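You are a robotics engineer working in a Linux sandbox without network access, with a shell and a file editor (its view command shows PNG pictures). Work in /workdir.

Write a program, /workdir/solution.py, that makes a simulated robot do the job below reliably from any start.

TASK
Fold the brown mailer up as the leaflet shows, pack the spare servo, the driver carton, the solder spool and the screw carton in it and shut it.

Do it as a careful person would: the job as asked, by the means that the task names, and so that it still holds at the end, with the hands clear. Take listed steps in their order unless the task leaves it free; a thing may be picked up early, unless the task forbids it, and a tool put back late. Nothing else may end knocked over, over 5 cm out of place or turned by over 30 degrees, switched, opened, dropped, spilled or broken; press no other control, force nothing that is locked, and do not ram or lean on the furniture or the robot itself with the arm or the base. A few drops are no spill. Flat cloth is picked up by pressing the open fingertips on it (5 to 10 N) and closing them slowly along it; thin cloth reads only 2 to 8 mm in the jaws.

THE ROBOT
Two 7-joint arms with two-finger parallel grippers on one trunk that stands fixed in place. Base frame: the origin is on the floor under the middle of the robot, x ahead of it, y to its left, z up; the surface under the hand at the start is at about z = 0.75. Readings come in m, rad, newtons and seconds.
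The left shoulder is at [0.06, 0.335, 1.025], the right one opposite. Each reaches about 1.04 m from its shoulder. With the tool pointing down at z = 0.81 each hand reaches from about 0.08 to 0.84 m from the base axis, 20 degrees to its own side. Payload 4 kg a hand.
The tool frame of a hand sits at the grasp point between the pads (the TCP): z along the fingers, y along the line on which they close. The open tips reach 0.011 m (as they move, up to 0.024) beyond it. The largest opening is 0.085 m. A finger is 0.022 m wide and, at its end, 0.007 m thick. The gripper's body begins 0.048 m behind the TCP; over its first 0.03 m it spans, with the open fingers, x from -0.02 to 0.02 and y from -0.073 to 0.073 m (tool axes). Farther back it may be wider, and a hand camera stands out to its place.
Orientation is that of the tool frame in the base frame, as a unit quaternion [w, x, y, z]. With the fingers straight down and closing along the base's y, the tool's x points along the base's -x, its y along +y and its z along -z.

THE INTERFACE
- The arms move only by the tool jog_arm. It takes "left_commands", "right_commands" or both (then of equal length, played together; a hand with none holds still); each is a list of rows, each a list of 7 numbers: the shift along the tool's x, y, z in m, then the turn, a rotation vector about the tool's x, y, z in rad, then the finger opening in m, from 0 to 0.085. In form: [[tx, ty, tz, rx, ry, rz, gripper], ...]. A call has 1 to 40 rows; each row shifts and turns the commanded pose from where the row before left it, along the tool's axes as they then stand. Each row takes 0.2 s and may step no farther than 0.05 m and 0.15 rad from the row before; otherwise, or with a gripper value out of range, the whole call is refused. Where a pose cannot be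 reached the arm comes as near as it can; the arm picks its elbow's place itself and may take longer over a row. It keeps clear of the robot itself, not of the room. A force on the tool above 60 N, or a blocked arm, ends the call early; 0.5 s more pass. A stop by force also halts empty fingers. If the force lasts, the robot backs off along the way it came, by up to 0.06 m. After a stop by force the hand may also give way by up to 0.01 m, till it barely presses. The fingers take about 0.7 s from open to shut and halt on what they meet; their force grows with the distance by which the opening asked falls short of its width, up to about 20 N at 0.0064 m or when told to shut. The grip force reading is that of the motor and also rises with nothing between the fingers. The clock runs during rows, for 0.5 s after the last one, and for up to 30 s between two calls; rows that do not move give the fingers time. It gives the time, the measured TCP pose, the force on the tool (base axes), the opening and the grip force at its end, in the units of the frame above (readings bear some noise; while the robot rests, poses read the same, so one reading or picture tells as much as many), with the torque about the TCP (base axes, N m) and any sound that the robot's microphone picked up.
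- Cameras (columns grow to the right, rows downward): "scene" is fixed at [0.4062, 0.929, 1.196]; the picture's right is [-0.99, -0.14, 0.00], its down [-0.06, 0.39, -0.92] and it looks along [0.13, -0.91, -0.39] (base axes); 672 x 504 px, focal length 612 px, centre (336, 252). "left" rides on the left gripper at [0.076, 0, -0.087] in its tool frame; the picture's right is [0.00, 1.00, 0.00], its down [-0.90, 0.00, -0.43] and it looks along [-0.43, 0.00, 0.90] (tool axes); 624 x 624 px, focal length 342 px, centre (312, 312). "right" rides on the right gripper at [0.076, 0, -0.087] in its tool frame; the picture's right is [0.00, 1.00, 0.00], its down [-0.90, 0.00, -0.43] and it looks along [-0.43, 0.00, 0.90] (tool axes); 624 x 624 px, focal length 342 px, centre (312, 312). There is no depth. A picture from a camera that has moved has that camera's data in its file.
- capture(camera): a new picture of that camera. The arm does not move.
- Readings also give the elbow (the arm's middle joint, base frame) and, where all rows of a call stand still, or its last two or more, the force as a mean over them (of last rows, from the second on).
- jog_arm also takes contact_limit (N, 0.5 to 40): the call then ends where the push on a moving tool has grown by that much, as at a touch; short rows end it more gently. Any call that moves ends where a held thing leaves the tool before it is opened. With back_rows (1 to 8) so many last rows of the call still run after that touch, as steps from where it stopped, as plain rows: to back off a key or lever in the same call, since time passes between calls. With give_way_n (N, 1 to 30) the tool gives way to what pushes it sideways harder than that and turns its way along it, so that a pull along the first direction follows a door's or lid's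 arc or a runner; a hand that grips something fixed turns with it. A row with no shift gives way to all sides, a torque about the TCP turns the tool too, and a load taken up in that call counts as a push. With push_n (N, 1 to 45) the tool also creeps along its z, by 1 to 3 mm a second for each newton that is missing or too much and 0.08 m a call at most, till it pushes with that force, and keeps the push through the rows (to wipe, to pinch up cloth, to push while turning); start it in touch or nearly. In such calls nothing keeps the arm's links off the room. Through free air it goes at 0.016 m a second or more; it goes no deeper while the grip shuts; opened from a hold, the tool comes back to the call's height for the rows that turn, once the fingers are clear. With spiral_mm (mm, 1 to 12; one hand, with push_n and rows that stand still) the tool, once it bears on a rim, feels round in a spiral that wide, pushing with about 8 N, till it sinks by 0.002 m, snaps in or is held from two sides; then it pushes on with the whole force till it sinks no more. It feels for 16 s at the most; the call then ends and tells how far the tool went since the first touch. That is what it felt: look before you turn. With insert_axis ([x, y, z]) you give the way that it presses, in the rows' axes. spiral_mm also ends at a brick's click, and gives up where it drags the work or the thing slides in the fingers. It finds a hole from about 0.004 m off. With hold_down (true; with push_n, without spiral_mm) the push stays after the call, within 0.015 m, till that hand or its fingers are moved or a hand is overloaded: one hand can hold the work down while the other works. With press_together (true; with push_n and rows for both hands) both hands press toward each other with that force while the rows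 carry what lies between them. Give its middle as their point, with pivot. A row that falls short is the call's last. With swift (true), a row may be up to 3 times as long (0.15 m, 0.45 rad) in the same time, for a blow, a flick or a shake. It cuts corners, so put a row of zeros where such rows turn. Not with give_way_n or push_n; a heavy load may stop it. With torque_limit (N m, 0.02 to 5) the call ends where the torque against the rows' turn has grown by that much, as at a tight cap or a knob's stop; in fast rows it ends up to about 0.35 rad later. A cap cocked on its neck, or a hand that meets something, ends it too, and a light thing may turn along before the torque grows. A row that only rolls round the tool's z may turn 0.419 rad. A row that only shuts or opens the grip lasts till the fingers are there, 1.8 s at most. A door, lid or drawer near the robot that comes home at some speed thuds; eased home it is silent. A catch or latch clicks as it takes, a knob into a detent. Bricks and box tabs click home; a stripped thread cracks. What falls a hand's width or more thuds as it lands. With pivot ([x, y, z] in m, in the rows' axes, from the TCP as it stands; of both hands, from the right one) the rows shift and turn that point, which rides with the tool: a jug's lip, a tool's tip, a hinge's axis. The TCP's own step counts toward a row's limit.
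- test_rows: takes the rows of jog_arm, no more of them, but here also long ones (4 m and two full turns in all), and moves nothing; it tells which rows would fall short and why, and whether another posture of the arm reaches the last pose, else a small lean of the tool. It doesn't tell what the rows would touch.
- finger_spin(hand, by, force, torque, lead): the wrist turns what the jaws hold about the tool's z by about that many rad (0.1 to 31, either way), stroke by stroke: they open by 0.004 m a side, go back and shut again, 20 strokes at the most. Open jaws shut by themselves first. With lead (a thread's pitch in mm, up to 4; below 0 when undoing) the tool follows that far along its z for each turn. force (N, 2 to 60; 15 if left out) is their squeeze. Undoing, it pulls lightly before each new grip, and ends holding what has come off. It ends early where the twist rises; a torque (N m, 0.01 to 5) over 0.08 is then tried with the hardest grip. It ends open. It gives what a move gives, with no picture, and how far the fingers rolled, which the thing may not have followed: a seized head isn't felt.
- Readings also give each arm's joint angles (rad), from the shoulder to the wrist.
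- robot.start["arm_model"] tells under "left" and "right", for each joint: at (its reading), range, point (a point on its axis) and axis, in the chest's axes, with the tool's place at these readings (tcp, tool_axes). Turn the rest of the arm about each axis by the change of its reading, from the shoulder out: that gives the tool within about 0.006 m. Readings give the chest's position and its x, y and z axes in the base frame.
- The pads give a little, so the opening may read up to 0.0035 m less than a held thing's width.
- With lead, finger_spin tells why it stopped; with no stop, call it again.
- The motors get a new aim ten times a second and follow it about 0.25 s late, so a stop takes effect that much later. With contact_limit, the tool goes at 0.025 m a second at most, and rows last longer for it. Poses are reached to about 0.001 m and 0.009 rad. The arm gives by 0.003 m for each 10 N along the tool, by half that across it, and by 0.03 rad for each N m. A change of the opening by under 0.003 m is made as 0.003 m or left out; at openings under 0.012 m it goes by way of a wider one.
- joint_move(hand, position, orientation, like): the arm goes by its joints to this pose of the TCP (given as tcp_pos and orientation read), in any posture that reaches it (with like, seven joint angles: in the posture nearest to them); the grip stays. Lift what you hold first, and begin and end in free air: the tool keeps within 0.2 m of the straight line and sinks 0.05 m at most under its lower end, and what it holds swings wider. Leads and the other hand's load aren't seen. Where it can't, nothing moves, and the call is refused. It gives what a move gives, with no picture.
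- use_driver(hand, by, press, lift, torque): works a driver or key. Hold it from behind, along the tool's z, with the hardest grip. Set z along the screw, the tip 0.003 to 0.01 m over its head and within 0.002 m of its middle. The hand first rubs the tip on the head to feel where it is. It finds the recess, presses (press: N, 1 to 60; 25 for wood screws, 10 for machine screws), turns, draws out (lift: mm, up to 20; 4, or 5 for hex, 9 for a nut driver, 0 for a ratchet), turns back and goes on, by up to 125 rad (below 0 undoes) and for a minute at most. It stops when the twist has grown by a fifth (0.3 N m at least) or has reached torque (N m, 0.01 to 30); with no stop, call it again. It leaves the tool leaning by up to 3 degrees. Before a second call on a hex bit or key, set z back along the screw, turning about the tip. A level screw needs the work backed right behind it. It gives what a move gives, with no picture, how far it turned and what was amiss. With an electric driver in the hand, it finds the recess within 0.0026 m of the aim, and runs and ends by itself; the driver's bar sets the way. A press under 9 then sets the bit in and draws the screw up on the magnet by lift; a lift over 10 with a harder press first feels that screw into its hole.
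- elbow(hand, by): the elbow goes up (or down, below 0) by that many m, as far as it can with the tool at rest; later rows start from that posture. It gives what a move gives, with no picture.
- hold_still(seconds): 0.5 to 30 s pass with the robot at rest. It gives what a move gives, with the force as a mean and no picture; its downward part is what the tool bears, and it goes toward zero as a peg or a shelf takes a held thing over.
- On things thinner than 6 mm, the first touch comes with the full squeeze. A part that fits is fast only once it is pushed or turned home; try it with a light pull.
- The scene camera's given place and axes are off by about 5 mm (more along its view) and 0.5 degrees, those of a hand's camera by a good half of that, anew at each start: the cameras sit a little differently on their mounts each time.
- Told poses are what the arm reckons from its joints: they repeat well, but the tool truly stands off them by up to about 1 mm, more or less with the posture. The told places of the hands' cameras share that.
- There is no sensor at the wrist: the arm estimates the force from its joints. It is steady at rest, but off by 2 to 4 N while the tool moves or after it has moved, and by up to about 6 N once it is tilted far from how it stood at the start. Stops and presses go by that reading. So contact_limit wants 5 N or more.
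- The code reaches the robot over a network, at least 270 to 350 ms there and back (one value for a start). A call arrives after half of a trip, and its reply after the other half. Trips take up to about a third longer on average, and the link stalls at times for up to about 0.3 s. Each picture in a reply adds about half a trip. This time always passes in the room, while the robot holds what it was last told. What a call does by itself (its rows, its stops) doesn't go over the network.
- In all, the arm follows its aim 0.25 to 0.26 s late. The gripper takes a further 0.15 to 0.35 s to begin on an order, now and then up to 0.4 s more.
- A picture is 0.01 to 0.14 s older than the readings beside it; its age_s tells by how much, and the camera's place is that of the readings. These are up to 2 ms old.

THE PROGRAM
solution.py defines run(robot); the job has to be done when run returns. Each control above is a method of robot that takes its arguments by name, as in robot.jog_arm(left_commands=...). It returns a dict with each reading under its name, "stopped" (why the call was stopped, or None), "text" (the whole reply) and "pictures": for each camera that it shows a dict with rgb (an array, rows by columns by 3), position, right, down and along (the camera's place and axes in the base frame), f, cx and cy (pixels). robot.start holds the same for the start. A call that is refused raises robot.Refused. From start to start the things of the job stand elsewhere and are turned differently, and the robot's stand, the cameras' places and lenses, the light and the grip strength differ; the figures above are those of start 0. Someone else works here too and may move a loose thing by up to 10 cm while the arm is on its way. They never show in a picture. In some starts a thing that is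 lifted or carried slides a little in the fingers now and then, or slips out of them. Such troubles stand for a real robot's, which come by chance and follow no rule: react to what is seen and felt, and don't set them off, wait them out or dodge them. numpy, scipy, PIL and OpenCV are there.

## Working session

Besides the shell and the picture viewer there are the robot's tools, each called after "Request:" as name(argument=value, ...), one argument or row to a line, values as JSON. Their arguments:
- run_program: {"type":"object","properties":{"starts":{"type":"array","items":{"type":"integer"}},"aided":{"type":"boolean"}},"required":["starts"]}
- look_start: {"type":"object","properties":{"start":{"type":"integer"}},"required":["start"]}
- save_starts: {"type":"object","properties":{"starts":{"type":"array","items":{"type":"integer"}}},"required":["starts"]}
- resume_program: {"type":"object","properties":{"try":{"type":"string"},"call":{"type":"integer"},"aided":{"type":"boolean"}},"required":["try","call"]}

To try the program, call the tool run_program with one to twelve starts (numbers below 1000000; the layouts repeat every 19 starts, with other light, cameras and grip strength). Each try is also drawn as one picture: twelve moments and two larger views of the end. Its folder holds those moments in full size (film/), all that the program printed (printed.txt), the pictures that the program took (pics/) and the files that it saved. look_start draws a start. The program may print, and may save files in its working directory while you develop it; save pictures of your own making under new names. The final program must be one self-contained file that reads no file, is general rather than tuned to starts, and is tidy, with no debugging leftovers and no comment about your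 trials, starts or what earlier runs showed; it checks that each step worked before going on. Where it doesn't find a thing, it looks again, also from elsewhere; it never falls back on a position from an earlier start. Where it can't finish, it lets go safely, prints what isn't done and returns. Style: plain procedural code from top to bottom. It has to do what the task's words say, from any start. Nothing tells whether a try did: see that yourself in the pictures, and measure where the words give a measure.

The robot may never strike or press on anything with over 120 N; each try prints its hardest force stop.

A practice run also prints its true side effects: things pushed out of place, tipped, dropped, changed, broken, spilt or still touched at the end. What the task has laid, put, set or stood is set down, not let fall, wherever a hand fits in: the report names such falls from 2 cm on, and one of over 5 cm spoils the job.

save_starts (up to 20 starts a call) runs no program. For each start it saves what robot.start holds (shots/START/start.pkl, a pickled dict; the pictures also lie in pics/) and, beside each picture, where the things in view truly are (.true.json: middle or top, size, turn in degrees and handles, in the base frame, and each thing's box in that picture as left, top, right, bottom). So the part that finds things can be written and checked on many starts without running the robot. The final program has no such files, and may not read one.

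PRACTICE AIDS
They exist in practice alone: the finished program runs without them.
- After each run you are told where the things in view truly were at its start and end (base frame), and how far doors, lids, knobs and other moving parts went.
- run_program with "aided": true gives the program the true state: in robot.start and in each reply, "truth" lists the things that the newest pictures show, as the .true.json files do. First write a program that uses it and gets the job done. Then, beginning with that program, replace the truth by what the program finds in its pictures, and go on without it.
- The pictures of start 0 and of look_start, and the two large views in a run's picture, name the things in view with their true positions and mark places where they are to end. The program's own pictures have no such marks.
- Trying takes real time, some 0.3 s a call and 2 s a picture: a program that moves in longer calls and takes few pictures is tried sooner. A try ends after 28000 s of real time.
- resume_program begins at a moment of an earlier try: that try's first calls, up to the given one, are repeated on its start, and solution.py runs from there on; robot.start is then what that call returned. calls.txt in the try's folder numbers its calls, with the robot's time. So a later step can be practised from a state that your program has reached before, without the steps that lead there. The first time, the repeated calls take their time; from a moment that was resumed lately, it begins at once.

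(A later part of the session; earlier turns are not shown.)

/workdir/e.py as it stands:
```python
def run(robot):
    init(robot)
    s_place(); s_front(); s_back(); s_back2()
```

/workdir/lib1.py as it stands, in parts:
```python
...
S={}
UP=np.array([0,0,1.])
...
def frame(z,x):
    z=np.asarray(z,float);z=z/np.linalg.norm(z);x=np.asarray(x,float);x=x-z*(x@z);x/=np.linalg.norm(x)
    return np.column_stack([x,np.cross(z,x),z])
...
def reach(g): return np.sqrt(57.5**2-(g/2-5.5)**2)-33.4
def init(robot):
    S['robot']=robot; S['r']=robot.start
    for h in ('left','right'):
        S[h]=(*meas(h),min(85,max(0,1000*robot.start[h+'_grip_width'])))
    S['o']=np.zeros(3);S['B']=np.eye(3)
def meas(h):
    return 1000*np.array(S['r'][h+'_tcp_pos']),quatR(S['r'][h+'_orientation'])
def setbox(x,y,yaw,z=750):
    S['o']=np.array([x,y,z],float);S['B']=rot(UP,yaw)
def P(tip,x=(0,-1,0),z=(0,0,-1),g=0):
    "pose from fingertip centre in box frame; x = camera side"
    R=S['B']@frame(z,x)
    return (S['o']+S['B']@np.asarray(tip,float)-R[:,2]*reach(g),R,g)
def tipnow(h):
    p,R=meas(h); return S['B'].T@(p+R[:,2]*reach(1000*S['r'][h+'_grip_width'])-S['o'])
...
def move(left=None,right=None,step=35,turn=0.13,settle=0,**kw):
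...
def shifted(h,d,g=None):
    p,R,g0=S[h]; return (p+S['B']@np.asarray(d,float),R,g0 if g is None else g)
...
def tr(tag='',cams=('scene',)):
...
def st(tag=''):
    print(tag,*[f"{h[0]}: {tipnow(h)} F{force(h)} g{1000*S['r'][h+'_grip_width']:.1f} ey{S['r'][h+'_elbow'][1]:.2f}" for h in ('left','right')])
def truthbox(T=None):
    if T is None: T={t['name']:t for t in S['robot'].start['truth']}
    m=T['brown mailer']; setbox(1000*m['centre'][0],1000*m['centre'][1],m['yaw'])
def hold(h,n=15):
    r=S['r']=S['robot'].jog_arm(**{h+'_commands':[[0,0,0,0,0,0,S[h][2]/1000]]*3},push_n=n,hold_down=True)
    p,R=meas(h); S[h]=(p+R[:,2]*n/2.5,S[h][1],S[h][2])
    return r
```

View /workdir/runs/013_start16/film.png

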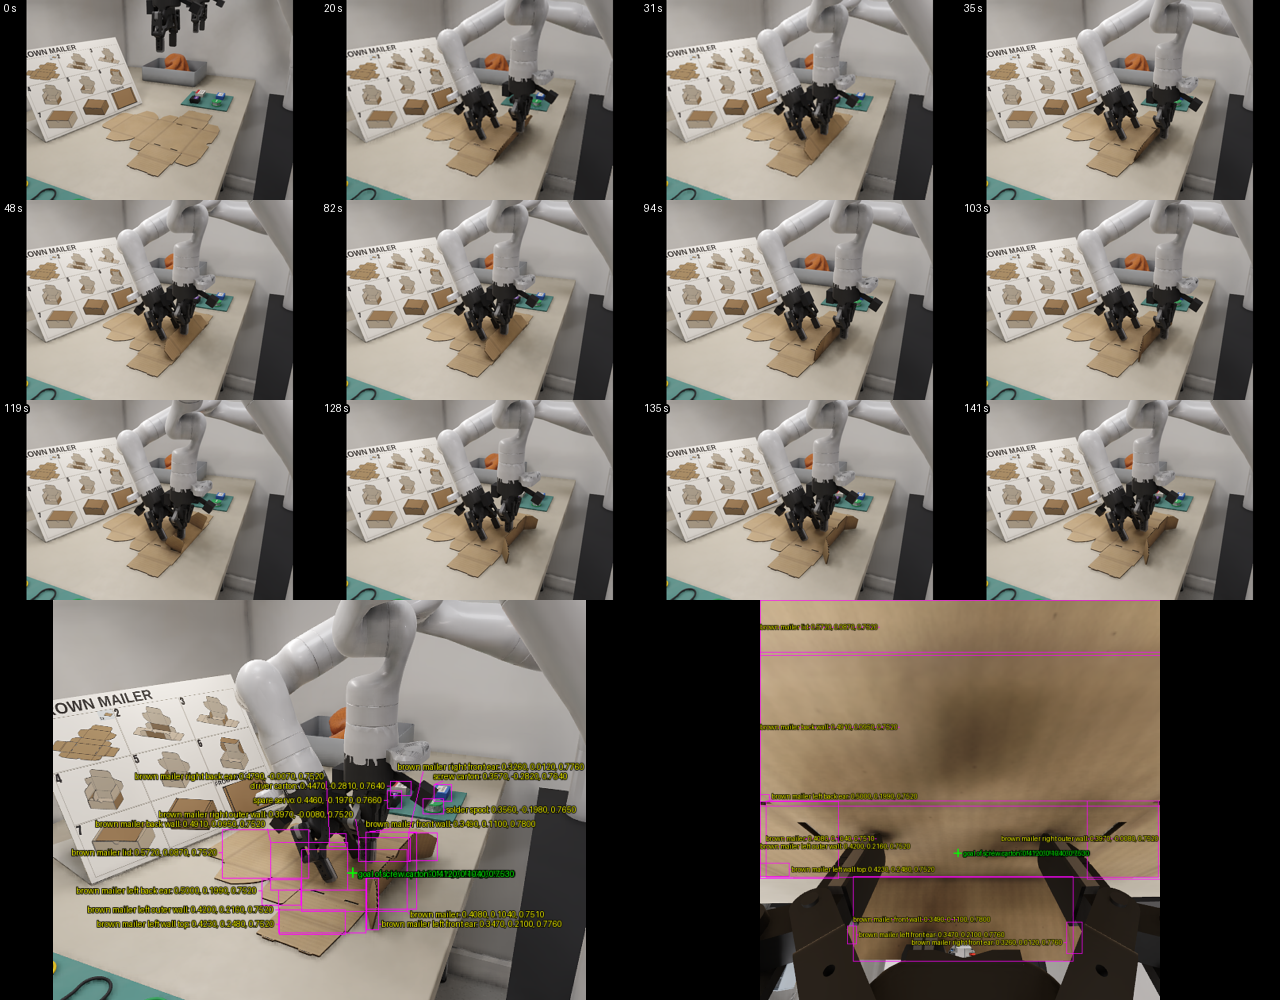

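```bash
cd /workdir && for r in 007 008 009 010 011; do echo "=== $r"; sed -n '/^def run/,$p' runs/${r}_start16/solution.py | cut -c1-220; cut -c1-170 runs/${r}_start16/printed.txt | head -34; done
```

```text
=== 007
def run(robot):
    init(robot); truthbox()
    X=(0,-1,0); U=-45
    move(left=P([U,-135,100],x=X),right=P([70,40,100],x=(0,-1,0)))
    move(right=P([70,40,6]))
    r=hold('right',20); st('hold')
    z=0.5
    move(left=P([U,-130,10],x=X))
    move(left=P([U,-130,z],x=X),settle=2); st()
    move(left=P([U,-120,z],x=X),step=3,settle=2); st()
    L=58
    move(left=[P([U,-54-L*np.cos(np.radians(a))-8,z+L*np.sin(np.radians(a))],x=X) for a in (5,10,15,20,25,30)],step=3,settle=2); st(); tr(30)
    move(left=P([U,-108,10],x=X),step=5,settle=2); st(); tr()
    for v in (-98,-80,-68,-61,-55,-45,-30):
        move(left=P([U,v,15],x=X),step=4,settle=2); st(v); tr('  in')
        if v>-90:
            move(left=P([U,min(v-30,-105),15],x=X),step=6,settle=2); tr('  out')
    robot.hold_still(seconds=20); tr('later')
hold l: [ -44.5 -134.8  100.7] F[ 0.7 -0.1 -0.2] g0.0 ey0.33 r: [71.4 40.7  2.8] F[ 7.6 -2.5 19. ] g0.0 ey-0.25
 l: [ -45.3 -130.1    0.7] F[ 0.3 -0.4  1.2] g0.0 ey0.26 r: [71.3 40.8  2.8] F[ 7.8 -2.8 21. ] g0.0 ey-0.25
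 l: [ -46.3 -121.7    0.7] F[-0.7 -3.5  1.5] g0.0 ey0.27 r: [70.9 41.2  2.8] F[ 5.7 -2.1 20.6] g0.0 ey-0.25
 l: [ -44.9 -112.1   29.4] F[ 0.5 -0.7  0. ] g0.0 ey0.30 r: [70.6 41.4  2.7] F[ 5.1 -1.7 20.8] g0.0 ey-0.25
30 box [-1.2  1.9  1. ] yaw -97.0 tilt 0 FW=1
 l: [ -45.2 -107.5   10. ] F[ 0.2 -0.2  0.8] g0.0 ey0.28 r: [70.5 41.4  2.7] F[ 4.9 -1.5 20.6] g0.0 ey-0.25
 box [-1.2  1.9  1. ] yaw -96.0 tilt 0 FW=1
-98 l: [-44.7 -97.9  15. ] F[-0.3 -0.4 -0.1] g0.0 ey0.29 r: [70.4 41.5  2.7] F[ 4.7 -1.2 20.4] g0.0 ey-0.25
  in box [-1.2  1.9  1. ] yaw -96.0 tilt 0 FW=1
-80 l: [-45.  -80.2  14.8] F[ 0.2 -1.4  0.5] g0.0 ey0.29 r: [70.4 41.5  2.7] F[ 4.7 -1.2 20.4] g0.0 ey-0.25
  in box [-2.2  1.8  1. ] yaw -96.0 tilt 0 FW=1
  out box [-2.2  1.8  1. ] yaw -96.0 tilt 0 FW=1
-68 l: [-45.  -68.1  15.4] F[ 1.  -0.7 -0.3] g0.0 ey0.30 r: [70.1 41.7  2.7] F[ 4.2 -1.  20.2] g0.0 ey-0.25
  in box [-2.2  1.8  1. ] yaw -96.0 tilt 0 FW=1
  out box [-2.2  1.8  1. ] yaw -96.0 tilt 0 FW=1
-61 l: [-44.6 -60.9  14.6] F[-0.9 -1.5  0. ] g0.0 ey0.30 r: [70.  41.7  2.7] F[ 3.9 -1.  20.2] g0.0 ey-0.25
  in box [-2.2  1.8  1. ] yaw -96.0 tilt 0 FW=1
  out box [-2.2  1.8  1. ] yaw -96.0 tilt 0 FW=1
-55 l: [-45. -56.  15.] F[ 0.8 -0.4 -0.2] g0.0 ey0.30 r: [69.6 41.9  2.8] F[ 3.8 -0.8 20.2] g0.0 ey-0.25
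  in box [-2.2  1.8  1. ] yaw -96.0 tilt 0 FW=1
  out box [-2.2  1.8  1. ] yaw -96.0 tilt 0 FW=1
-45 l: [-45.1 -45.7  15.1] F[ 1.1 -1.8  0. ] g0.0 ey0.30 r: [69.5 42.   2.8] F[ 3.4 -0.6 20. ] g0.0 ey-0.25
  in box [-2.2  1.8  1. ] yaw -96.0 tilt 0 FW=1
  out box [-2.2  1.8  1. ] yaw -96.0 tilt 0 FW=1
-30 l: [-45.  -32.2  15. ] F[ 1.3 -1.1  0.7] g0.0 ey0.30 r: [69.3 42.1  2.8] F[ 3.5 -0.5 20. ] g0.0 ey-0.25
  in box [-2.2  1.8  1. ] yaw -96.0 tilt 0 FW=1
  out box [-2.2  1.8  1. ] yaw -96.0 tilt 0 FW=1
later box [-2.2  1.8  1. ] yaw -96.0 tilt 0 FW=1
=== 008
def run(robot):
    init(robot); truthbox()
    X=(0,-1,0); U=-45
    move(left=P([U,-135,100],x=X),right=P([70,30,100],x=(0,-1,0),g=0))
    move(right=P([70,30,6]))
    r=hold('right',30); st('hold')
    z=0.5
    move(left=P([U,-130,10],x=X))
    move(left=P([U,-130,z],x=X),settle=2); st()
    move(left=P([U,-118,z],x=X),step=3,settle=2); st()
    L=58
    for a in (3,6,10,15,20,30):
        move(left=P([U,-54-L*np.cos(np.radians(a))-6,z+L*np.sin(np.radians(a))],x=X),step=3); st(); tr(a)
    move(left=P([U,-108,10],x=X),step=5,settle=2); st(); tr()
    for v in (-98,-80,-68,-61,-55,-45,-30):
        move(left=P([U,v,15],x=X),step=4,settle=2); st(v); tr('  in')
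        if v>-90:
            move(left=P([U,min(v-30,-105),15],x=X),step=6,settle=2); tr('  out')
    robot.hold_still(seconds=20); tr('later')
hold l: [ -44.7 -135.4  100.6] F[ 1.5  0.2 -0.6] g0.0 ey0.33 r: [70.3 29.9  2.7] F[ 8.  -4.7 26.4] g0.0 ey-0.24
 l: [ -44.9 -129.1    0.8] F[ 0.  -1.3  0.1] g0.0 ey0.26 r: [69.9 30.1  2.7] F[ 8.8 -4.9 30.1] g0.0 ey-0.24
 l: [ -47.  -120.7    0.2] F[-1.2 -5.2  0.4] g0.0 ey0.27 r: [69.3 30.9  2.6] F[ 7.4 -2.8 28.4] g0.0 ey-0.24
 l: [ -47.  -120.     2.1] F[-0.4 -4.5 -0.1] g0.0 ey0.27 r: [69.1 31.   2.6] F[ 7.1 -2.8 28.4] g0.0 ey-0.24
3 box [-1.2  1.9  1. ] yaw -97.0 tilt 0 FW=2
 l: [ -46.2 -119.8    6. ] F[ 0.5 -4.5 -1.2] g0.0 ey0.27 r: [69.  31.1  2.6] F[ 6.8 -2.4 28.2] g0.0 ey-0.24
6 box [-2.3  2.8  1. ] yaw -97.0 tilt 0 FW=5
 l: [ -44.6 -115.6   11.1] F[ 0.7 -0.3  0.3] g0.0 ey0.28 r: [68.8 31.3  2.6] F[ 6.6 -2.2 28.1] g0.0 ey-0.24
10 box [-2.3  2.8  1. ] yaw -97.0 tilt 0 
 l: [ -45.5 -115.5   15.9] F[ 0.7 -1.1 -0.7] g0.0 ey0.28 r: [68.7 31.3  2.6] F[ 6.2 -2.5 29.7] g0.0 ey-0.24
15 box [-2.3  2.8  1. ] yaw -97.0 tilt 0 
 l: [ -45.1 -113.9   20.6] F[ 0.1 -0.5 -1.8] g0.0 ey0.29 r: [68.6 31.2  2.5] F[ 6.  -2.3 29.7] g0.0 ey-0.24
20 box [-2.3  2.8  1. ] yaw -97.0 tilt 0 
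 l: [ -44.8 -108.9   29.8] F[-0.2 -0.8  0.5] g0.0 ey0.30 r: [68.5 31.2  2.5] F[ 5.9 -2.1 29.6] g0.0 ey-0.24
30 box [-2.3  2.8  1. ] yaw -97.0 tilt 0 
 l: [ -45.  -106.9    9.8] F[0.2 0.4 1.5] g0.0 ey0.28 r: [68.5 31.3  2.5] F[ 5.8 -2.  29.6] g0.0 ey-0.24
 box [-2.3  2.8  1. ] yaw -97.0 tilt 0 
-98 l: [-44.7 -96.8  15.3] F[ 0.6 -0.1  0.8] g0.0 ey0.29 r: [68.4 31.3  2.5] F[ 5.6 -1.9 29.4] g0.0 ey-0.25
  in box [-2.3  2.8  1. ] yaw -97.0 tilt 0 
-80 l: [-44.6 -78.9  15. ] F[ 0.9 -1.   0.1] g0.0 ey0.29 r: [68.3 31.4  2.5] F[ 5.6 -1.7 29.4] g0.0 ey-0.25
  in box [-2.3  2.8  1. ] yaw -97.0 tilt 0 
  out box [-2.3  2.8  1. ] yaw -97.0 tilt 0 
-68 l: [-44.8 -67.2  14.9] F[ 0.9 -0.3  0.9] g0.0 ey0.30 r: [68.1 31.5  2.5] F[ 5.2 -1.7 29.3] g0.0 ey-0.25
  in box [-2.3  2.8  1. ] yaw -97.0 tilt 0 
  out box [-2.3  2.8  1. ] yaw -97.0 tilt 0 
-61 l: [-44.9 -60.5  15. ] F[ 0.9 -1.5  0.7] g0.0 ey0.30 r: [68.  31.5  2.5] F[ 5.  -1.4 29.3] g0.0 ey-0.25
  in box [-2.3  2.8  1. ] yaw -97.0 tilt 0 
  out box [-2.3  2.8  1. ] yaw -97.0 tilt 0 
-55 l: [-44.5 -54.4  15.5] F[ 0.3 -1.8  0.6] g0.0 ey0.30 r: [67.9 31.8  2.6] F[ 4.7 -1.3 29.1] g0.0 ey-0.25
  in box [-2.3  2.8  1. ] yaw -97.0 tilt 0 
  out box [-3.3  2.7  1. ] yaw -97.0 tilt 0 
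-45 l: [-45.1 -45.5  14.7] F[ 2.5 -0.8 -0.2] g0.0 ey0.30 r: [67.7 31.8  2.6] F[ 4.5 -1.3 29. ] g0.0 ey-0.25
  in box [-3.3  2.7  1. ] yaw -97.0 tilt 0 
  out box [-3.3  2.7  1. ] yaw -97.0 tilt 0 
=== 009
def run(robot):
    init(robot); truthbox()
    X=(0,-1,0); U=-25
    Z=(0.3,-0.45,-1); Z=(0,-0.5,-1)
    move(left=P([U,-135,100],x=X),right=P([0,45,150],x=(1,0,0),g=85))
    move(right=P([0,45,100],x=(0,1,0),g=85,z=(0,-0.35,-1)))
    move(right=P([0,45,10],x=(0,1,0),g=85,z=(0,-0.35,-1)))
    r=hold('right',30); st('hold'); tr()
    z=0.0
    move(left=P([U,-130,10],x=X))
    move(left=P([U,-130,z],x=X),settle=2); st()
    move(left=P([U,-116,z],x=X),step=3,settle=1); st()
    L=58
    for A in ((3,6,10,15),(20,25,30)):
        move(left=[P([U,-54-L*np.cos(np.radians(a))-4,z+L*np.sin(np.radians(a))],x=X) for a in A],step=5); st(); T=tr(A)
    if T['brown mailer front wall']['now']<10: return
    move(left=P([U,-130,25],x=X),step=5,settle=2); st(); tr('out')
    move(left=P([U,-130,0.5],x=X),step=5,settle=2); st(); tr()
    move(left=P([U,-108,0.5],x=X),step=5,settle=2); st(); tr()
    for v in (-98,-80,-68,-61,-55,-45,-30):
        move(left=P([U,v,15],x=X),step=4,settle=2); st(v); tr('  in')
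        if v>-90:
            move(left=P([U,min(v-30,-105),15],x=X),step=6,settle=2); tr('  out')
    robot.hold_still(seconds=20); tr('later')
   !! right hand out of reach, approached as far as the arm can: row 1 (row 1: joint 7 at its end (1 is at the shoulder); short by 0.003 m and 0.122 rad)
   !! right hand out of reach, approached as far as the arm can: row 1 (row 1: joint 6, 7 at its end (1 is at the shoulder); short by 0.01 m and 0.122 rad)
hold l: [ -25.4 -134.6  100.1] F[0.3 1.  0.1] g0.0 ey0.32 r: [  1.8  43.3 131.3] F[ 0.6  0.3 -1.5] g85.2 ey-0.19
 box [0. 0. 1.] yaw -96.0 tilt 0 
 l: [ -25.7 -129.9    0.4] F[ 0.2 -0.8  2.3] g0.0 ey0.25 r: [  1.5  43.9 116.5] F[ 1.3 -0.3  0.1] g85.2 ey-0.19
 l: [ -25.4 -116.     0.2] F[ 0.8 -0.5  1.1] g0.0 ey0.26 r: [  1.5  43.9 116.5] F[ 1.4 -0.3  0.1] g85.2 ey-0.19
 l: [ -25.2 -113.4   15.1] F[ 0.5  0.8 -0.4] g0.0 ey0.27 r: [  1.5  43.9 116.5] F[ 1.3 -0.3  0.2] g85.2 ey-0.19
(3, 6, 10, 15) box [0.3 7.1 2. ] yaw -96.0 tilt 0 
 l: [ -25.2 -107.4   29.1] F[0.3 0.  0.3] g0.0 ey0.28 r: [  1.5  43.9 116.5] F[ 1.3 -0.2  0.1] g85.2 ey-0.19
(20, 25, 30) box [0.3 7.1 2. ] yaw -96.0 tilt 0 
=== 010
def run(robot):
    init(robot); truthbox()
    X=(0,-1,0); U=-25
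    Z=(0.3,-0.45,-1); Z=(0,-0.5,-1)
    move(left=P([U,-135,100],x=X),right=P([0,45,150],x=(-1,0,0),g=85))
    move(right=P([0,45,100],x=(0,1,0),g=85,z=(0,-0.35,-1)))
    move(right=P([0,45,10],x=(0,1,0),g=85,z=(0,-0.35,-1)))
    r=hold('right',30); st('hold'); tr()
    z=0.0
    move(left=P([U,-130,10],x=X))
    move(left=P([U,-130,z],x=X),settle=2); st()
    move(left=P([U,-116,z],x=X),step=3,settle=1); st()
    L=58
    for A in ((3,6,10,15),(20,25,30)):
        move(left=[P([U,-54-L*np.cos(np.radians(a))-4,z+L*np.sin(np.radians(a))],x=X) for a in A],step=5); st(); T=tr(A)
    if T['brown mailer front wall']['now']<10: return
    move(left=P([U,-130,25],x=X),step=5,settle=2); st(); tr('out')
    move(left=P([U,-130,0.5],x=X),step=5,settle=2); st(); tr()
    move(left=P([U,-108,0.5],x=X),step=5,settle=2); st(); tr()
    for v in (-98,-80,-68,-61,-55,-45,-30):
        move(left=P([U,v,15],x=X),step=4,settle=2); st(v); tr('  in')
        if v>-90:
            move(left=P([U,min(v-30,-105),15],x=X),step=6,settle=2); tr('  out')
    robot.hold_still(seconds=20); tr('later')
hold l: [ -24.7 -134.9  100.7] F[ 0.7 -0.1  0.2] g0.0 ey0.32 r: [ 0.1 43.5  5.7] F[ 5.   0.4 19.9] g85.5 ey-0.14
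 box [0. 0. 2.] yaw -96.0 tilt 0 
 l: [ -25.6 -129.1    0.8] F[ 0.4 -0.2  1.1] g0.0 ey0.25 r: [-0.3 43.5  5.5] F[ 7.8  0.6 30.6] g85.5 ey-0.14
 l: [ -26.5 -122.     0.3] F[  0.6 -11.9   4.5] g0.0 ey0.26 r: [-0.7 44.4  5.7] F[ 6.5  2.6 29.2] g85.5 ey-0.14
 l: [ -27.4 -120.6   13.8] F[  0.2 -12.5  -0.5] g0.0 ey0.27 r: [-0.9 44.9  5.6] F[ 5.7  3.3 28.7] g85.5 ey-0.14
(3, 6, 10, 15) box [-1.1  0.9  5. ] yaw -96.0 tilt 4 BW=4 FW=3 LOW=0 ROW=1
 l: [ -27.5 -118.5   27.1] F[ -0.1 -17.6   1.2] g0.0 ey0.29 r: [-1.  45.4  5.7] F[ 5.3  4.  28.6] g85.5 ey-0.14
(20, 25, 30) box [-1.2  1.9  7. ] yaw -97.0 tilt 6 BW=6 FW=9 LOW=1 ROW=1
=== 011
def run(robot):
    init(robot); truthbox()
    X=(0,-1,0); U=-25
    Z=(0,-0.6,-1)
    move(left=P([U,-135,100],x=X),right=P([0,45,150],x=(-1,0,0),g=85))
    move(right=P([0,15,100],x=(0,1,0),g=85,z=Z))
    move(right=P([0,15,10],x=(0,1,0),g=85,z=Z))
    r=hold('right',25); st('hold')
    z=0.0
    move(left=P([U,-130,10],x=X))
    move(left=P([U,-130,z],x=X),settle=2); st()
    move(left=P([U,-117,z],x=X),step=3,settle=1); st()
    L=58
    for A in ((3,6,10,15),(20,25,30),(35,40,45)):
        move(left=[P([U,-54-L*np.cos(np.radians(a))-5-a/12,z+L*np.sin(np.radians(a))],x=X) for a in A],step=5); st(); T=tr(A)
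    if T['brown mailer front wall']['now']<10: return
    move(left=P([U,-130,35],x=X),step=5,settle=2); st(); tr('out')
    move(left=P([U,-130,0.5],x=X),step=5,settle=2)
    move(left=P([U,-108,0.5],x=X),step=5,settle=2); st(); tr()
    for v in (-98,-80,-68,-61,-55,-45,-30):
        move(left=P([U,v,15],x=X),step=4,settle=2); st(v); tr('  in')
        if v>-90:
            move(left=P([U,min(v-50,-115),15],x=X),step=6,settle=2); tr('  out')
    robot.hold_still(seconds=20); tr('later')
hold l: [ -25.2 -134.7  100.5] F[0.8 0.4 1.5] g0.0 ey0.32 r: [-0.1 13.9  8.1] F[ 3.3  5.8 18.2] g85.5 ey-0.14
 l: [ -25.4 -130.2    0.8] F[1.2 0.1 1.6] g0.0 ey0.25 r: [-0.4 13.6  8. ] F[ 3.8  7.6 22.8] g85.5 ey-0.14
 l: [ -25.7 -123.5    0.4] F[  3.  -12.9   3.7] g0.0 ey0.26 r: [-0.5 13.6  8. ] F[ 3.5  7.9 22.6] g85.5 ey-0.14
 l: [ -25.9 -121.7   13.7] F[ 1.1 -8.2 -1.5] g0.0 ey0.27 r: [-0.6 13.7  8. ] F[ 3.3  7.1 24.2] g85.5 ey-0.14
(3, 6, 10, 15) box [-1.  -0.1  1. ] yaw -96.0 tilt 0 FW=13
 l: [ -25.5 -111.7   29.5] F[ 0.8 -1.4  0.2] g0.0 ey0.28 r: [-0.6 13.7  8. ] F[ 3.3  7.  24.3] g85.5 ey-0.14
(20, 25, 30) box [-1.  -0.1  1. ] yaw -96.0 tilt 0 
 l: [ -25.1 -103.7   41.6] F[ 1.2 -1.4 -0.8] g0.0 ey0.30 r: [-0.7 13.6  8.1] F[ 3.3  6.8 24.4] g85.5 ey-0.14
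(35, 40, 45) box [-0.9 -1.1  1. ] yaw -96.0 tilt 0 
```

```bash
cd /workdir
cat > ops.py <<'EOF'
def sc(a): return np.sin(np.radians(a)),np.cos(np.radians(a))
def lean(du,dv,deg):
    s,c=sc(deg); n=np.hypot(du,dv); return (-du/n*s,-dv/n*s,-c)
def look(tag='look'):
    T=tr(tag); truthbox(T); return T
def sync(h): S[h]=(*meas(h),S[h][2])
def press(h,uv,n,x,z=(0,0,-1),g=0,z0=3,via=70):
    R=frame(z,x); low=11*abs(R[2,0])+(g/2+7)*abs(R[2,1])
    move(**{h:[P([*uv,via],x,z,g),P([*uv,z0+low+8],x,z,g)]})
    move(**{h:P([*uv,z0+low-2],x,z,g)},step=5)
    hold(h,n); S['held']=(h,meas(h)[0]); st('press')
def follow():
    h,p=S['held']; q=meas(h)[0]; S['o'][:2]+=(q-p)[:2]; S['held']=(h,q)
def up(h,z=120,g=None):
    t=S['B'].T@(S[h][0]+S[h][1][:,2]*reach(S[h][2])-S['o'])
    return shifted(h,[0,0,max(0,z-t[2])],g)
def release(h,z=120):
    sync(h); move(**{h:up(h,z)},settle=1); sync(h)
def kink(h,d,edge,L,t,x,amax,push=10,tail=()):
    d=np.array([*d,0.]); e=np.cross(UP,d)*t
    pt=lambda r,z:P(d*(r+11)+e+UP*z,x)
    move(**{h:[pt(edge+9,70),pt(edge+9,10)]})
    move(**{h:[pt(edge+9,-1),pt(edge+9,-1),pt(edge-push,-1)]},step=5,settle=1); st('push')
    got=tipnow(h)@d-11; print('  edge',got-edge)
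    hinge=got-L
    W=[pt(got-push,-1)]+[pt(hinge+(L-push)*sc(a)[1],-1+(L-push*0.6)*sc(a)[0]) for a in np.linspace(3,amax,int(amax/4.5))]
    move(**{h:W+list(tail)},step=7); st('kinked')
def wallarc(sv,a,r,U,x,z=(0,0,-1)):
    s,c=sc(a); R=frame(z,x); xo=R[:,0]*np.sign(R[1,0]*sv)
    return P(np.array([U,sv*(54+r*c+1.5*s),1.5+r*s-1.5*c])+11*xo,x,z)
def drag(h,x,y,yaw,cam,n=15):
    move(**{h:[P([0,0,70],cam,g=85),P([0,0,11],cam,g=85)]})
    move(**{h:P([0,0,1],cam,g=85)},step=5)
    o0=S['o'].copy(); a0=np.degrees(np.arctan2(S['B'][1,0],S['B'][0,0])); da=(yaw-a0+180)%360-180
    k=int(max(np.hypot(x-o0[0],y-o0[1])/12,abs(da)/4,1))+1; W=[S[h]]*4
    for t in np.linspace(0,1,k+1)[1:]:
        setbox(o0[0]+(x-o0[0])*t,o0[1]+(y-o0[1])*t,a0+da*t); W.append(P([0,0,1],cam,g=85))
    move(**{h:W},settle=2,push_n=n); st('dragged')
    release(h,100)
F=(0,-1,0); BK=(0,1,0)
def s_place():
    look()
    move(left=P([-250,0,200],F),right=P([0,0,150],F,g=85))
    drag('right',345,180,-90,F)
    move(right=P([150,-100,170],F))
def s_front():
    look()
    Z=lean(0,1,31)
    move(left=P([0,20,130],BK,Z,85),right=P([25,-132,100],F))
    press('left',(0,20),35,BK,Z,85)
    kink('right',(0,-1),112,58,25,F,45); follow()
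    move(right=[wallarc(-1,a,42,25,F) for a in np.linspace(90,148,10)],step=8); st(); tr('over')
    S['robot'].hold_still(seconds=8)
    move(right=[wallarc(-1,a,42,25,F) for a in np.linspace(140,85,6)]+[P([25,-100,45],F),P([25,-100,130],F)],step=12)
    release('left',150)
def s_back():
    look()
    Z=lean(0,-1,25); U=-15
    move(left=P([U,292,130],F),right=P([15,-12,130],F,Z,85))
    press('right',(0,-12),35,F,Z,85,via=100)
    kink('left',(0,1),272,55,U,F,62); tr('kink'); follow()
    move(left=[P([U,280,45],F),P([U,282,3],F)],step=15); tr('rest')
    move(left=[P([U,270,3],F),P([U,255,45],F),P([U,229,90],F),P([U,194,118],F)],step=12); st(); tr('r1')
    move(left=[P([U,45,115],F)],step=15); st(); tr('r2')
    move(left=[P([U,170,125],F),P([U,170,250],F)]); tr('free')
def s_back2():
    U=-15; follow()
    Z=lean(0,1,35)
    move(left=[P([U,190,250],BK),P([U,185,130],BK,Z),P([U,115,32],BK,Z)]); st(); tr('behind')
    arc=lambda a:wallarc(1,a,45,U,BK,lean(0,1,np.interp(a,[60,140],[35,18])))
    move(left=[arc(a) for a in np.linspace(55,110,9)],step=8); st(); tr('110')
    move(left=[arc(a) for a in np.linspace(115,148,6)],step=8); st(); tr('over')
    S['robot'].hold_still(seconds=8)
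    move(left=[arc(a) for a in np.linspace(140,70,9)]+[P([U,140,60],BK,Z),P([U,190,250],BK)],step=15)
    release('right',230)
    tr('done')
EOF
cat lib1.py ops.py e.py > solution.py
```

```text
(no output)
```

Request:
run_program(
  starts=[16],
  aided=true,
)

```text
start 16: the program ran to its end; ended at 122 s after 47 calls; force stops 0; side effects: none; picture: runs/015_start16/film.png
truly, at the start (base frame, m): brown mailer middle [0.416, 0.099, 0.751], turned -96.0 degrees; spare servo middle [0.446, -0.197, 0.766], turned -89.0 degrees; brown mailer inside top [0.42, 0.099, 0.753], turned -96.0 degrees; driver carton middle [0.447, -0.281, 0.764], turned -89.0 degrees; solder spool middle [0.356, -0.198, 0.765], turned -89.0 degrees; screw carton middle [0.357, -0.282, 0.764], turned -89.0 degrees; brown mailer back wall middle [0.499, 0.091, 0.751], turned to -0.0 degrees (shut 90.0, open 0.0); picking board middle [0.401, -0.24, 0.753], turned -89.0 degrees; brown mailer left outer wall middle [0.427, 0.211, 0.751], turned to -0.0 degrees (shut 90.0, open 0.0); brown mailer left back ear middle [0.508, 0.194, 0.751], turned to 0.0 degrees (shut 90.0, open 0.0); brown mailer front wall middle [0.334, 0.108, 0.751], turned to 0.0 degrees (shut 90.0, open 0.0); brown mailer right back ear middle [0.487, -0.012, 0.751], turned to 0.0 degrees (shut 90.0, open 0.0); brown mailer right outer wall middle [0.405, -0.013, 0.751], turned to -0.0 degrees (shut 90.0, open 0.0); brown mailer left wall top middle [0.431, 0.243, 0.751], turned to 0.0 degrees (shut 90.0, open 0.0); brown mailer lid middle [0.58, 0.083, 0.751], turned to -0.0 degrees (shut 90.0, open 0.0); brown mailer left front ear middle [0.345, 0.21, 0.751], turned to -0.0 degrees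 (shut 90.0, open 0.0)
truly, at the end (base frame, m): brown mailer middle [0.367, 0.157, 0.751], turned -97.0 degrees; spare servo middle [0.446, -0.197, 0.766], turned -89.0 degrees; brown mailer inside top [0.371, 0.156, 0.753], turned -97.0 degrees; driver carton middle [0.447, -0.281, 0.764], turned -89.0 degrees; solder spool middle [0.356, -0.198, 0.765], turned -89.0 degrees; screw carton middle [0.357, -0.282, 0.764], turned -89.0 degrees; brown mailer tuck flap middle [0.462, 0.145, 0.889], turned to -25.1 degrees (shut 90.0, open 0.0); brown mailer lid middle [0.466, 0.144, 0.813], turned to 91.2 degrees (shut 90.0, open 0.0); brown mailer front wall middle [0.309, 0.164, 0.78], turned to 82.3 degrees (shut 90.0, open 0.0); brown mailer right lid wing middle [0.463, 0.052, 0.816], turned to -24.3 degrees (shut 90.0, open 0.0); brown mailer left lid wing middle [0.487, 0.233, 0.816], turned to -24.3 degrees (shut 90.0, open 0.0); brown mailer right front ear middle [0.296, 0.062, 0.779], turned to -0.8 degrees (shut 90.0, open 0.0); brown mailer left front ear middle [0.323, 0.267, 0.779], turned to -0.8 degrees (shut 90.0, open 0.0); brown mailer back wall middle [0.449, 0.146, 0.757], turned to 10.3 degrees (shut 90.0, open 0.0); brown mailer right outer wall middle [0.352, 0.045, 0.752], turned to 0.5 degrees (shut 90.0, open 0.0); brown mailer left outer wall middle [0.381, 0.269, 0.752], turned to 0.1 degrees (shut 90.0, open 0.0)
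truly, parts that move: brown mailer back wall turns from 90 (shut) to 0 (open) degrees: -0 at the start, -0 to 27.2 on the way, 10.3 at the end; brown mailer left outer wall turns from 90 (shut) to 0 (open) degrees: -0 at the start, -0 to 0.1 on the way, 0.1 at the end; brown mailer left back ear turns from 90 (shut) to 0 (open) degrees: 0 at the start, 0 to 1.4 on the way, 1.3 at the end; brown mailer front wall turns from 90 (shut) to 0 (open) degrees: 0 at the start, 0 to 141.1 on the way, 82.3 at the end; brown mailer right back ear turns from 90 (shut) to 0 (open) degrees: 0 at the start, 0 to 0 on the way, 0 at the end; brown mailer right outer wall turns from 90 (shut) to 0 (open) degrees: -0 at the start, -0 to 0.5 on the way, 0.5 at the end; brown mailer left wall top turns from 90 (shut) to 0 (open) degrees: 0 at the start, -0.1 to 0 on the way, -0.1 at the end; brown mailer lid turns from 90 (shut) to 0 (open) degrees: -0 at the start, -0 to 152.6 on the way, 91.2 at the end
26. 19.  2.] yaw -98.0 tilt 0 
press l: [ 0.5 20.4  8. ] F[-0.7  5.8 33.5] g85.5 ey0.20 r: [  24.7 -132.    99.9] F[ 0.3 -0.1 -1.5] g0.0 ey-0.13
push l: [ 0.5 20.4  8. ] F[-1.   5.3 35.7] g85.5 ey0.20 r: [  24.7 -122.8    0.3] F[  4.1 -10.1   5.5] g0.0 ey-0.10
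  edge -0.2112392315427627
kinked l: [ 0.6 20.5  8. ] F[-1.   5.4 35.6] g85.5 ey0.20 r: [  24.8 -109.5   37.3] F[  2.8 -11.6   3.5] g0.0 ey-0.12
 l: [ 0.5 20.5  8. ] F[-1.   5.2 35.8] g85.5 ey0.20 r: [ 24.2 -34.8  29.2] F[ 3.1 -4.8  8.1] g0.0 ey-0.14
over box [-0.1 -0.   1. ] yaw -98.0 tilt 0 FW=140 LFE=-10 RFE=-10
look box [-0.1 -0.   2. ] yaw -98.0 tilt 0 FW=84 LFE=-1 RFE=-1
press l: [-14.6 291.7 129.4] F[ 1.5 -0.6  0.7] g0.0 ey0.31 r: [ -1.3 -11.4   7.4] F[ 9.1 -7.8 29.5] g86.1 ey-0.05
push l: [ 14.9 280.5   1.4] F[ 2.9 13.7  0.6] g0.0 ey0.30 r: [ -1.6 -11.1   7.3] F[ 9.7 -9.2 33.8] g86.1 ey-0.06
  edge -2.474457014668701
kinked l: [ 15.  251.6  47.6] F[0.7 8.4 9.2] g0.0 ey0.31 r: [ -1.9 -11.3   7.3] F[ 9.4 -9.2 33.5] g86.1 ey-0.05
kink box [-2.1  0.7  1. ] yaw -97.0 tilt 0 FW=84 LFE=-1 RFE=-1 ROW=0 TF=65
rest box [-1.5  0.6  1. ] yaw -97.0 tilt 0 FW=84 LFE=-1 RFE=-1 ROW=0 TF=31
 l: [-14.6 194.8 118.1] F[2.6 3.8 1.3] g0.0 ey0.34 r: [ -1.7 -11.1   7.3] F[ 8.5 -8.5 33.2] g86.1 ey-0.05
r1 box [-1.6  1.6  1. ] yaw -97.0 tilt 0 BW=16 FW=84 LFE=-1 LID=28 RFE=-1 ROW=0 TF=54
 l: [-14.9  44.9 114.8] F[1.1 1.6 1.4] g0.0 ey0.36 r: [ -1.9 -11.1   7.1] F[ 8.1 -8.1 32.7] g86.1 ey-0.05
r2 box [-1.6  1.6  1. ] yaw -97.0 tilt 0 BW=8 FW=84 LFE=-1 LID=109 RFE=-1 ROW=0 TF=44
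free box [-1.6  1.6  1. ] yaw -97.0 tilt 0 BW=3 FW=84 LFE=-1 RFE=-1 ROW=0
   !! left hand out of reach, approached as far as the arm can: row 30 (row 30: joint 6 at its end (1 is at the shoulder); short by 0.009 m and 0.052 rad)
 l: [-15.  185.3 137.3] F[ 3.3 -2.3  1.6] g0.0 ey0.23 r: [ -1.5 -10.8   7.4] F[ 7.3 -8.3 34. ] g86.1 ey-0.05
behind box [-1.9  0.8  1. ] yaw -97.0 tilt 0 BW=3 FW=84 LFE=-1 LID=54 RFE=-1 ROW=0 TF=35
 l: [-15.9  64.5  45.9] F[ 1.9 18.9  9.2] g0.0 ey0.26 r: [ -1.6 -10.8   7.7] F[  6.4 -10.8  34. ] g86.1 ey-0.05
110 box [-2.1  1.8  1. ] yaw -97.0 tilt 0 BW=7 FW=83 LBE=1 LFE=-1 LLW=-6 LID=139 RFE=-1 RLW=-6 TF=23
 l: [-15.5  42.8  40.5] F[-0.6 13.9 36. ] g0.0 ey0.26 r: [ -1.7 -11.3   7.3] F[ 6.9 -9.2 33.3] g86.1 ey-0.05
over box [-1.9  0.8  1. ] yaw -97.0 tilt 0 BW=27 FW=82 LBE=1 LFE=-1 LLW=-18 LID=144 RFE=-1 RLW=-18 TF=-46
done box [-2.1  1.8  1. ] yaw -97.0 tilt 0 BW=10 FW=82 LFE=-1 LLW=-24 LID=91 RFE=-1 RLW=-24 ROW=0 TF=-25
```

```bash
cd /workdir && head -5 runs/015_start16/printed.txt; cat runs/015_start16/calls.txt | tr '\n' ';'
```

```text
look box [416.  99. 751.] yaw -96.0 tilt 0 
dragged l: [-167.3   97.3  200.3] F[ 1.3 -0.3 -0.1] g0.0 ey0.41 r: [0.8 4.3 2.9] F[ 5.2  4.8 13.8] g86.4 ey-0.10
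look box [26. 19.  2.] yaw -98.0 tilt 0 
press l: [ 0.5 20.4  8. ] F[-0.7  5.8 33.5] g85.5 ey0.20 r: [  24.7 -132.    99.9] F[ 0.3 -0.1 -1.5] g0.0 ey-0.13
push l: [ 0.5 20.4  8. ] F[-1.   5.3 35.7] g85.5 ey0.20 r: [  24.7 -122.8    0.3] F[  4.1 -10.1   5.5] g0.0 ey-0.10
1 0.2 s capture;2 3.7 s jog_arm;3 5.5 s jog_arm;4 6.7 s jog_arm;5 10.6 s jog_arm;6 12.2 s jog_arm;7 14.2 s jog_arm;8 14.6 s capture;9 21.4 s jog_arm;10 23.2 s jog_arm;11 24.4 s jog_arm;12 25.8 s jog_arm;13 27.4 s jog_arm;14 30.0 s jog_arm;15 33.1 s jog_arm;16 36.7 s jog_arm;17 37.0 s capture;18 46.0 s hold_still;19 50.3 s jog_arm;20 52.4 s jog_arm;21 52.7 s capture;22 59.5 s jog_arm;23 61.1 s jog_arm;24 62.4 s jog_arm;25 63.8 s jog_arm;26 65.6 s jog_arm;27 68.3 s jog_arm;28 72.0 s jog_arm;29 72.3 s capture;30 74.7 s jog_arm;31 75.1 s capture;32 78.9 s jog_arm;33 79.2 s capture;34 82.2 s jog_arm;35 82.6 s capture;36 85.9 s jog_arm;37 86.3 s capture;38 93.6 s jog_arm;39 93.9 s capture;40 100.1 s jog_arm;41 100.4 s capture;42 102.7 s jog_arm;43 103.0 s capture;44 112.0 s hold_still;45 118.4 s jog_arm;46 120.8 s jog_arm;47 121.2 s capture;
```

View /workdir/runs/015_start16/film.png

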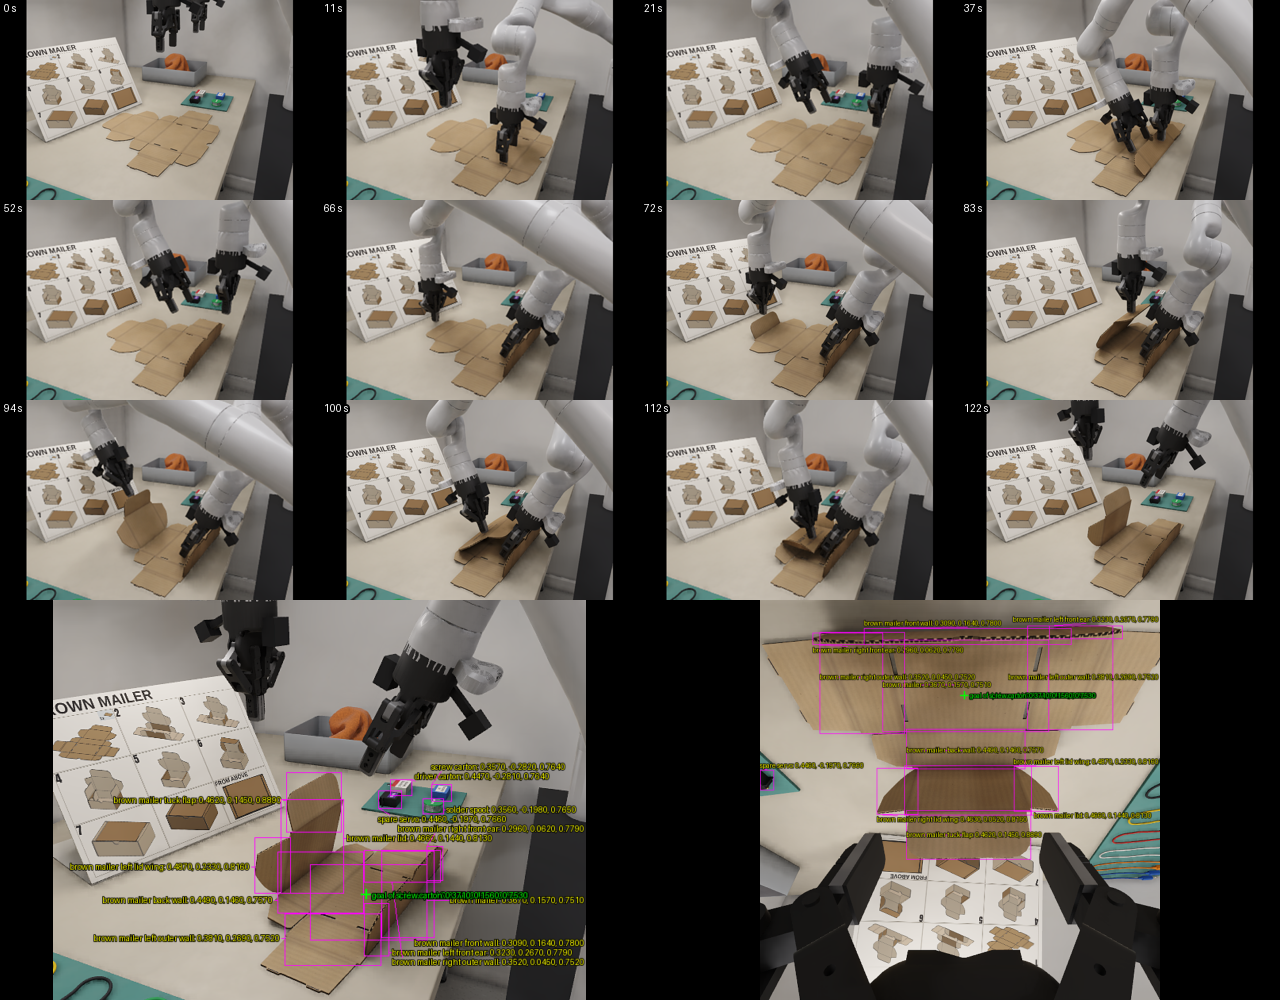

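```bash
cd /workdir && cat > e.py <<'EOF'
def dtest(h,du,dv,da,n,g,step,z=(0,0,-1),mode='push'):
    look('  l'); cam=F
    move(**{h:[P([0,0,25],cam,z,g),P([0,0,11],cam,z,g)]})
    move(**{h:P([0,0,1 if mode=='push' else 3-n/2.5],cam,z,g)},step=5)
    o0=S['o'].copy(); B0=S['B'].copy(); a0=np.degrees(np.arctan2(S['B'][1,0],S['B'][0,0])); d=S['B']@[du,dv,0]
    k=int(max(np.hypot(du,dv)/step,abs(da)/(step/2),1))+1; W=[S[h]]*(6 if mode=='push' else 1)
    for t in np.linspace(0,1,k+1)[1:]:
        setbox(*(o0+d*t)[:2],a0+da*t); W.append(P([0,0,1 if mode=='push' else 3-n/2.5],cam,z,g))
    move(**{h:W},settle=2,**({'push_n':n} if mode=='push' else {})); st('dragged')
    release(h,25)
    tr(f'== {du,dv,da} n{n} g{g} step{step} {mode} aim {a0+da}')
def run(robot):
    init(robot); truthbox()
    move(left=P([-250,0,200],F),right=P([0,0,150],F,g=85))
    dtest('right',-40,-40,0,15,85,4)
    dtest('right',0,0,20,15,85,4)
    dtest('right',0,0,-20,5,85,4)
    dtest('right',30,0,0,5,85,8,mode='pos')
    dtest('right',-30,0,0,30,85,8,mode='pos')
    dtest('right',0,-30,0,8,85,8,mode='pos')
    dtest('right',0,30,0,8,0,8,mode='pos')
EOF
cat lib1.py ops.py e.py > solution.py
```

```text
(no output)
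```

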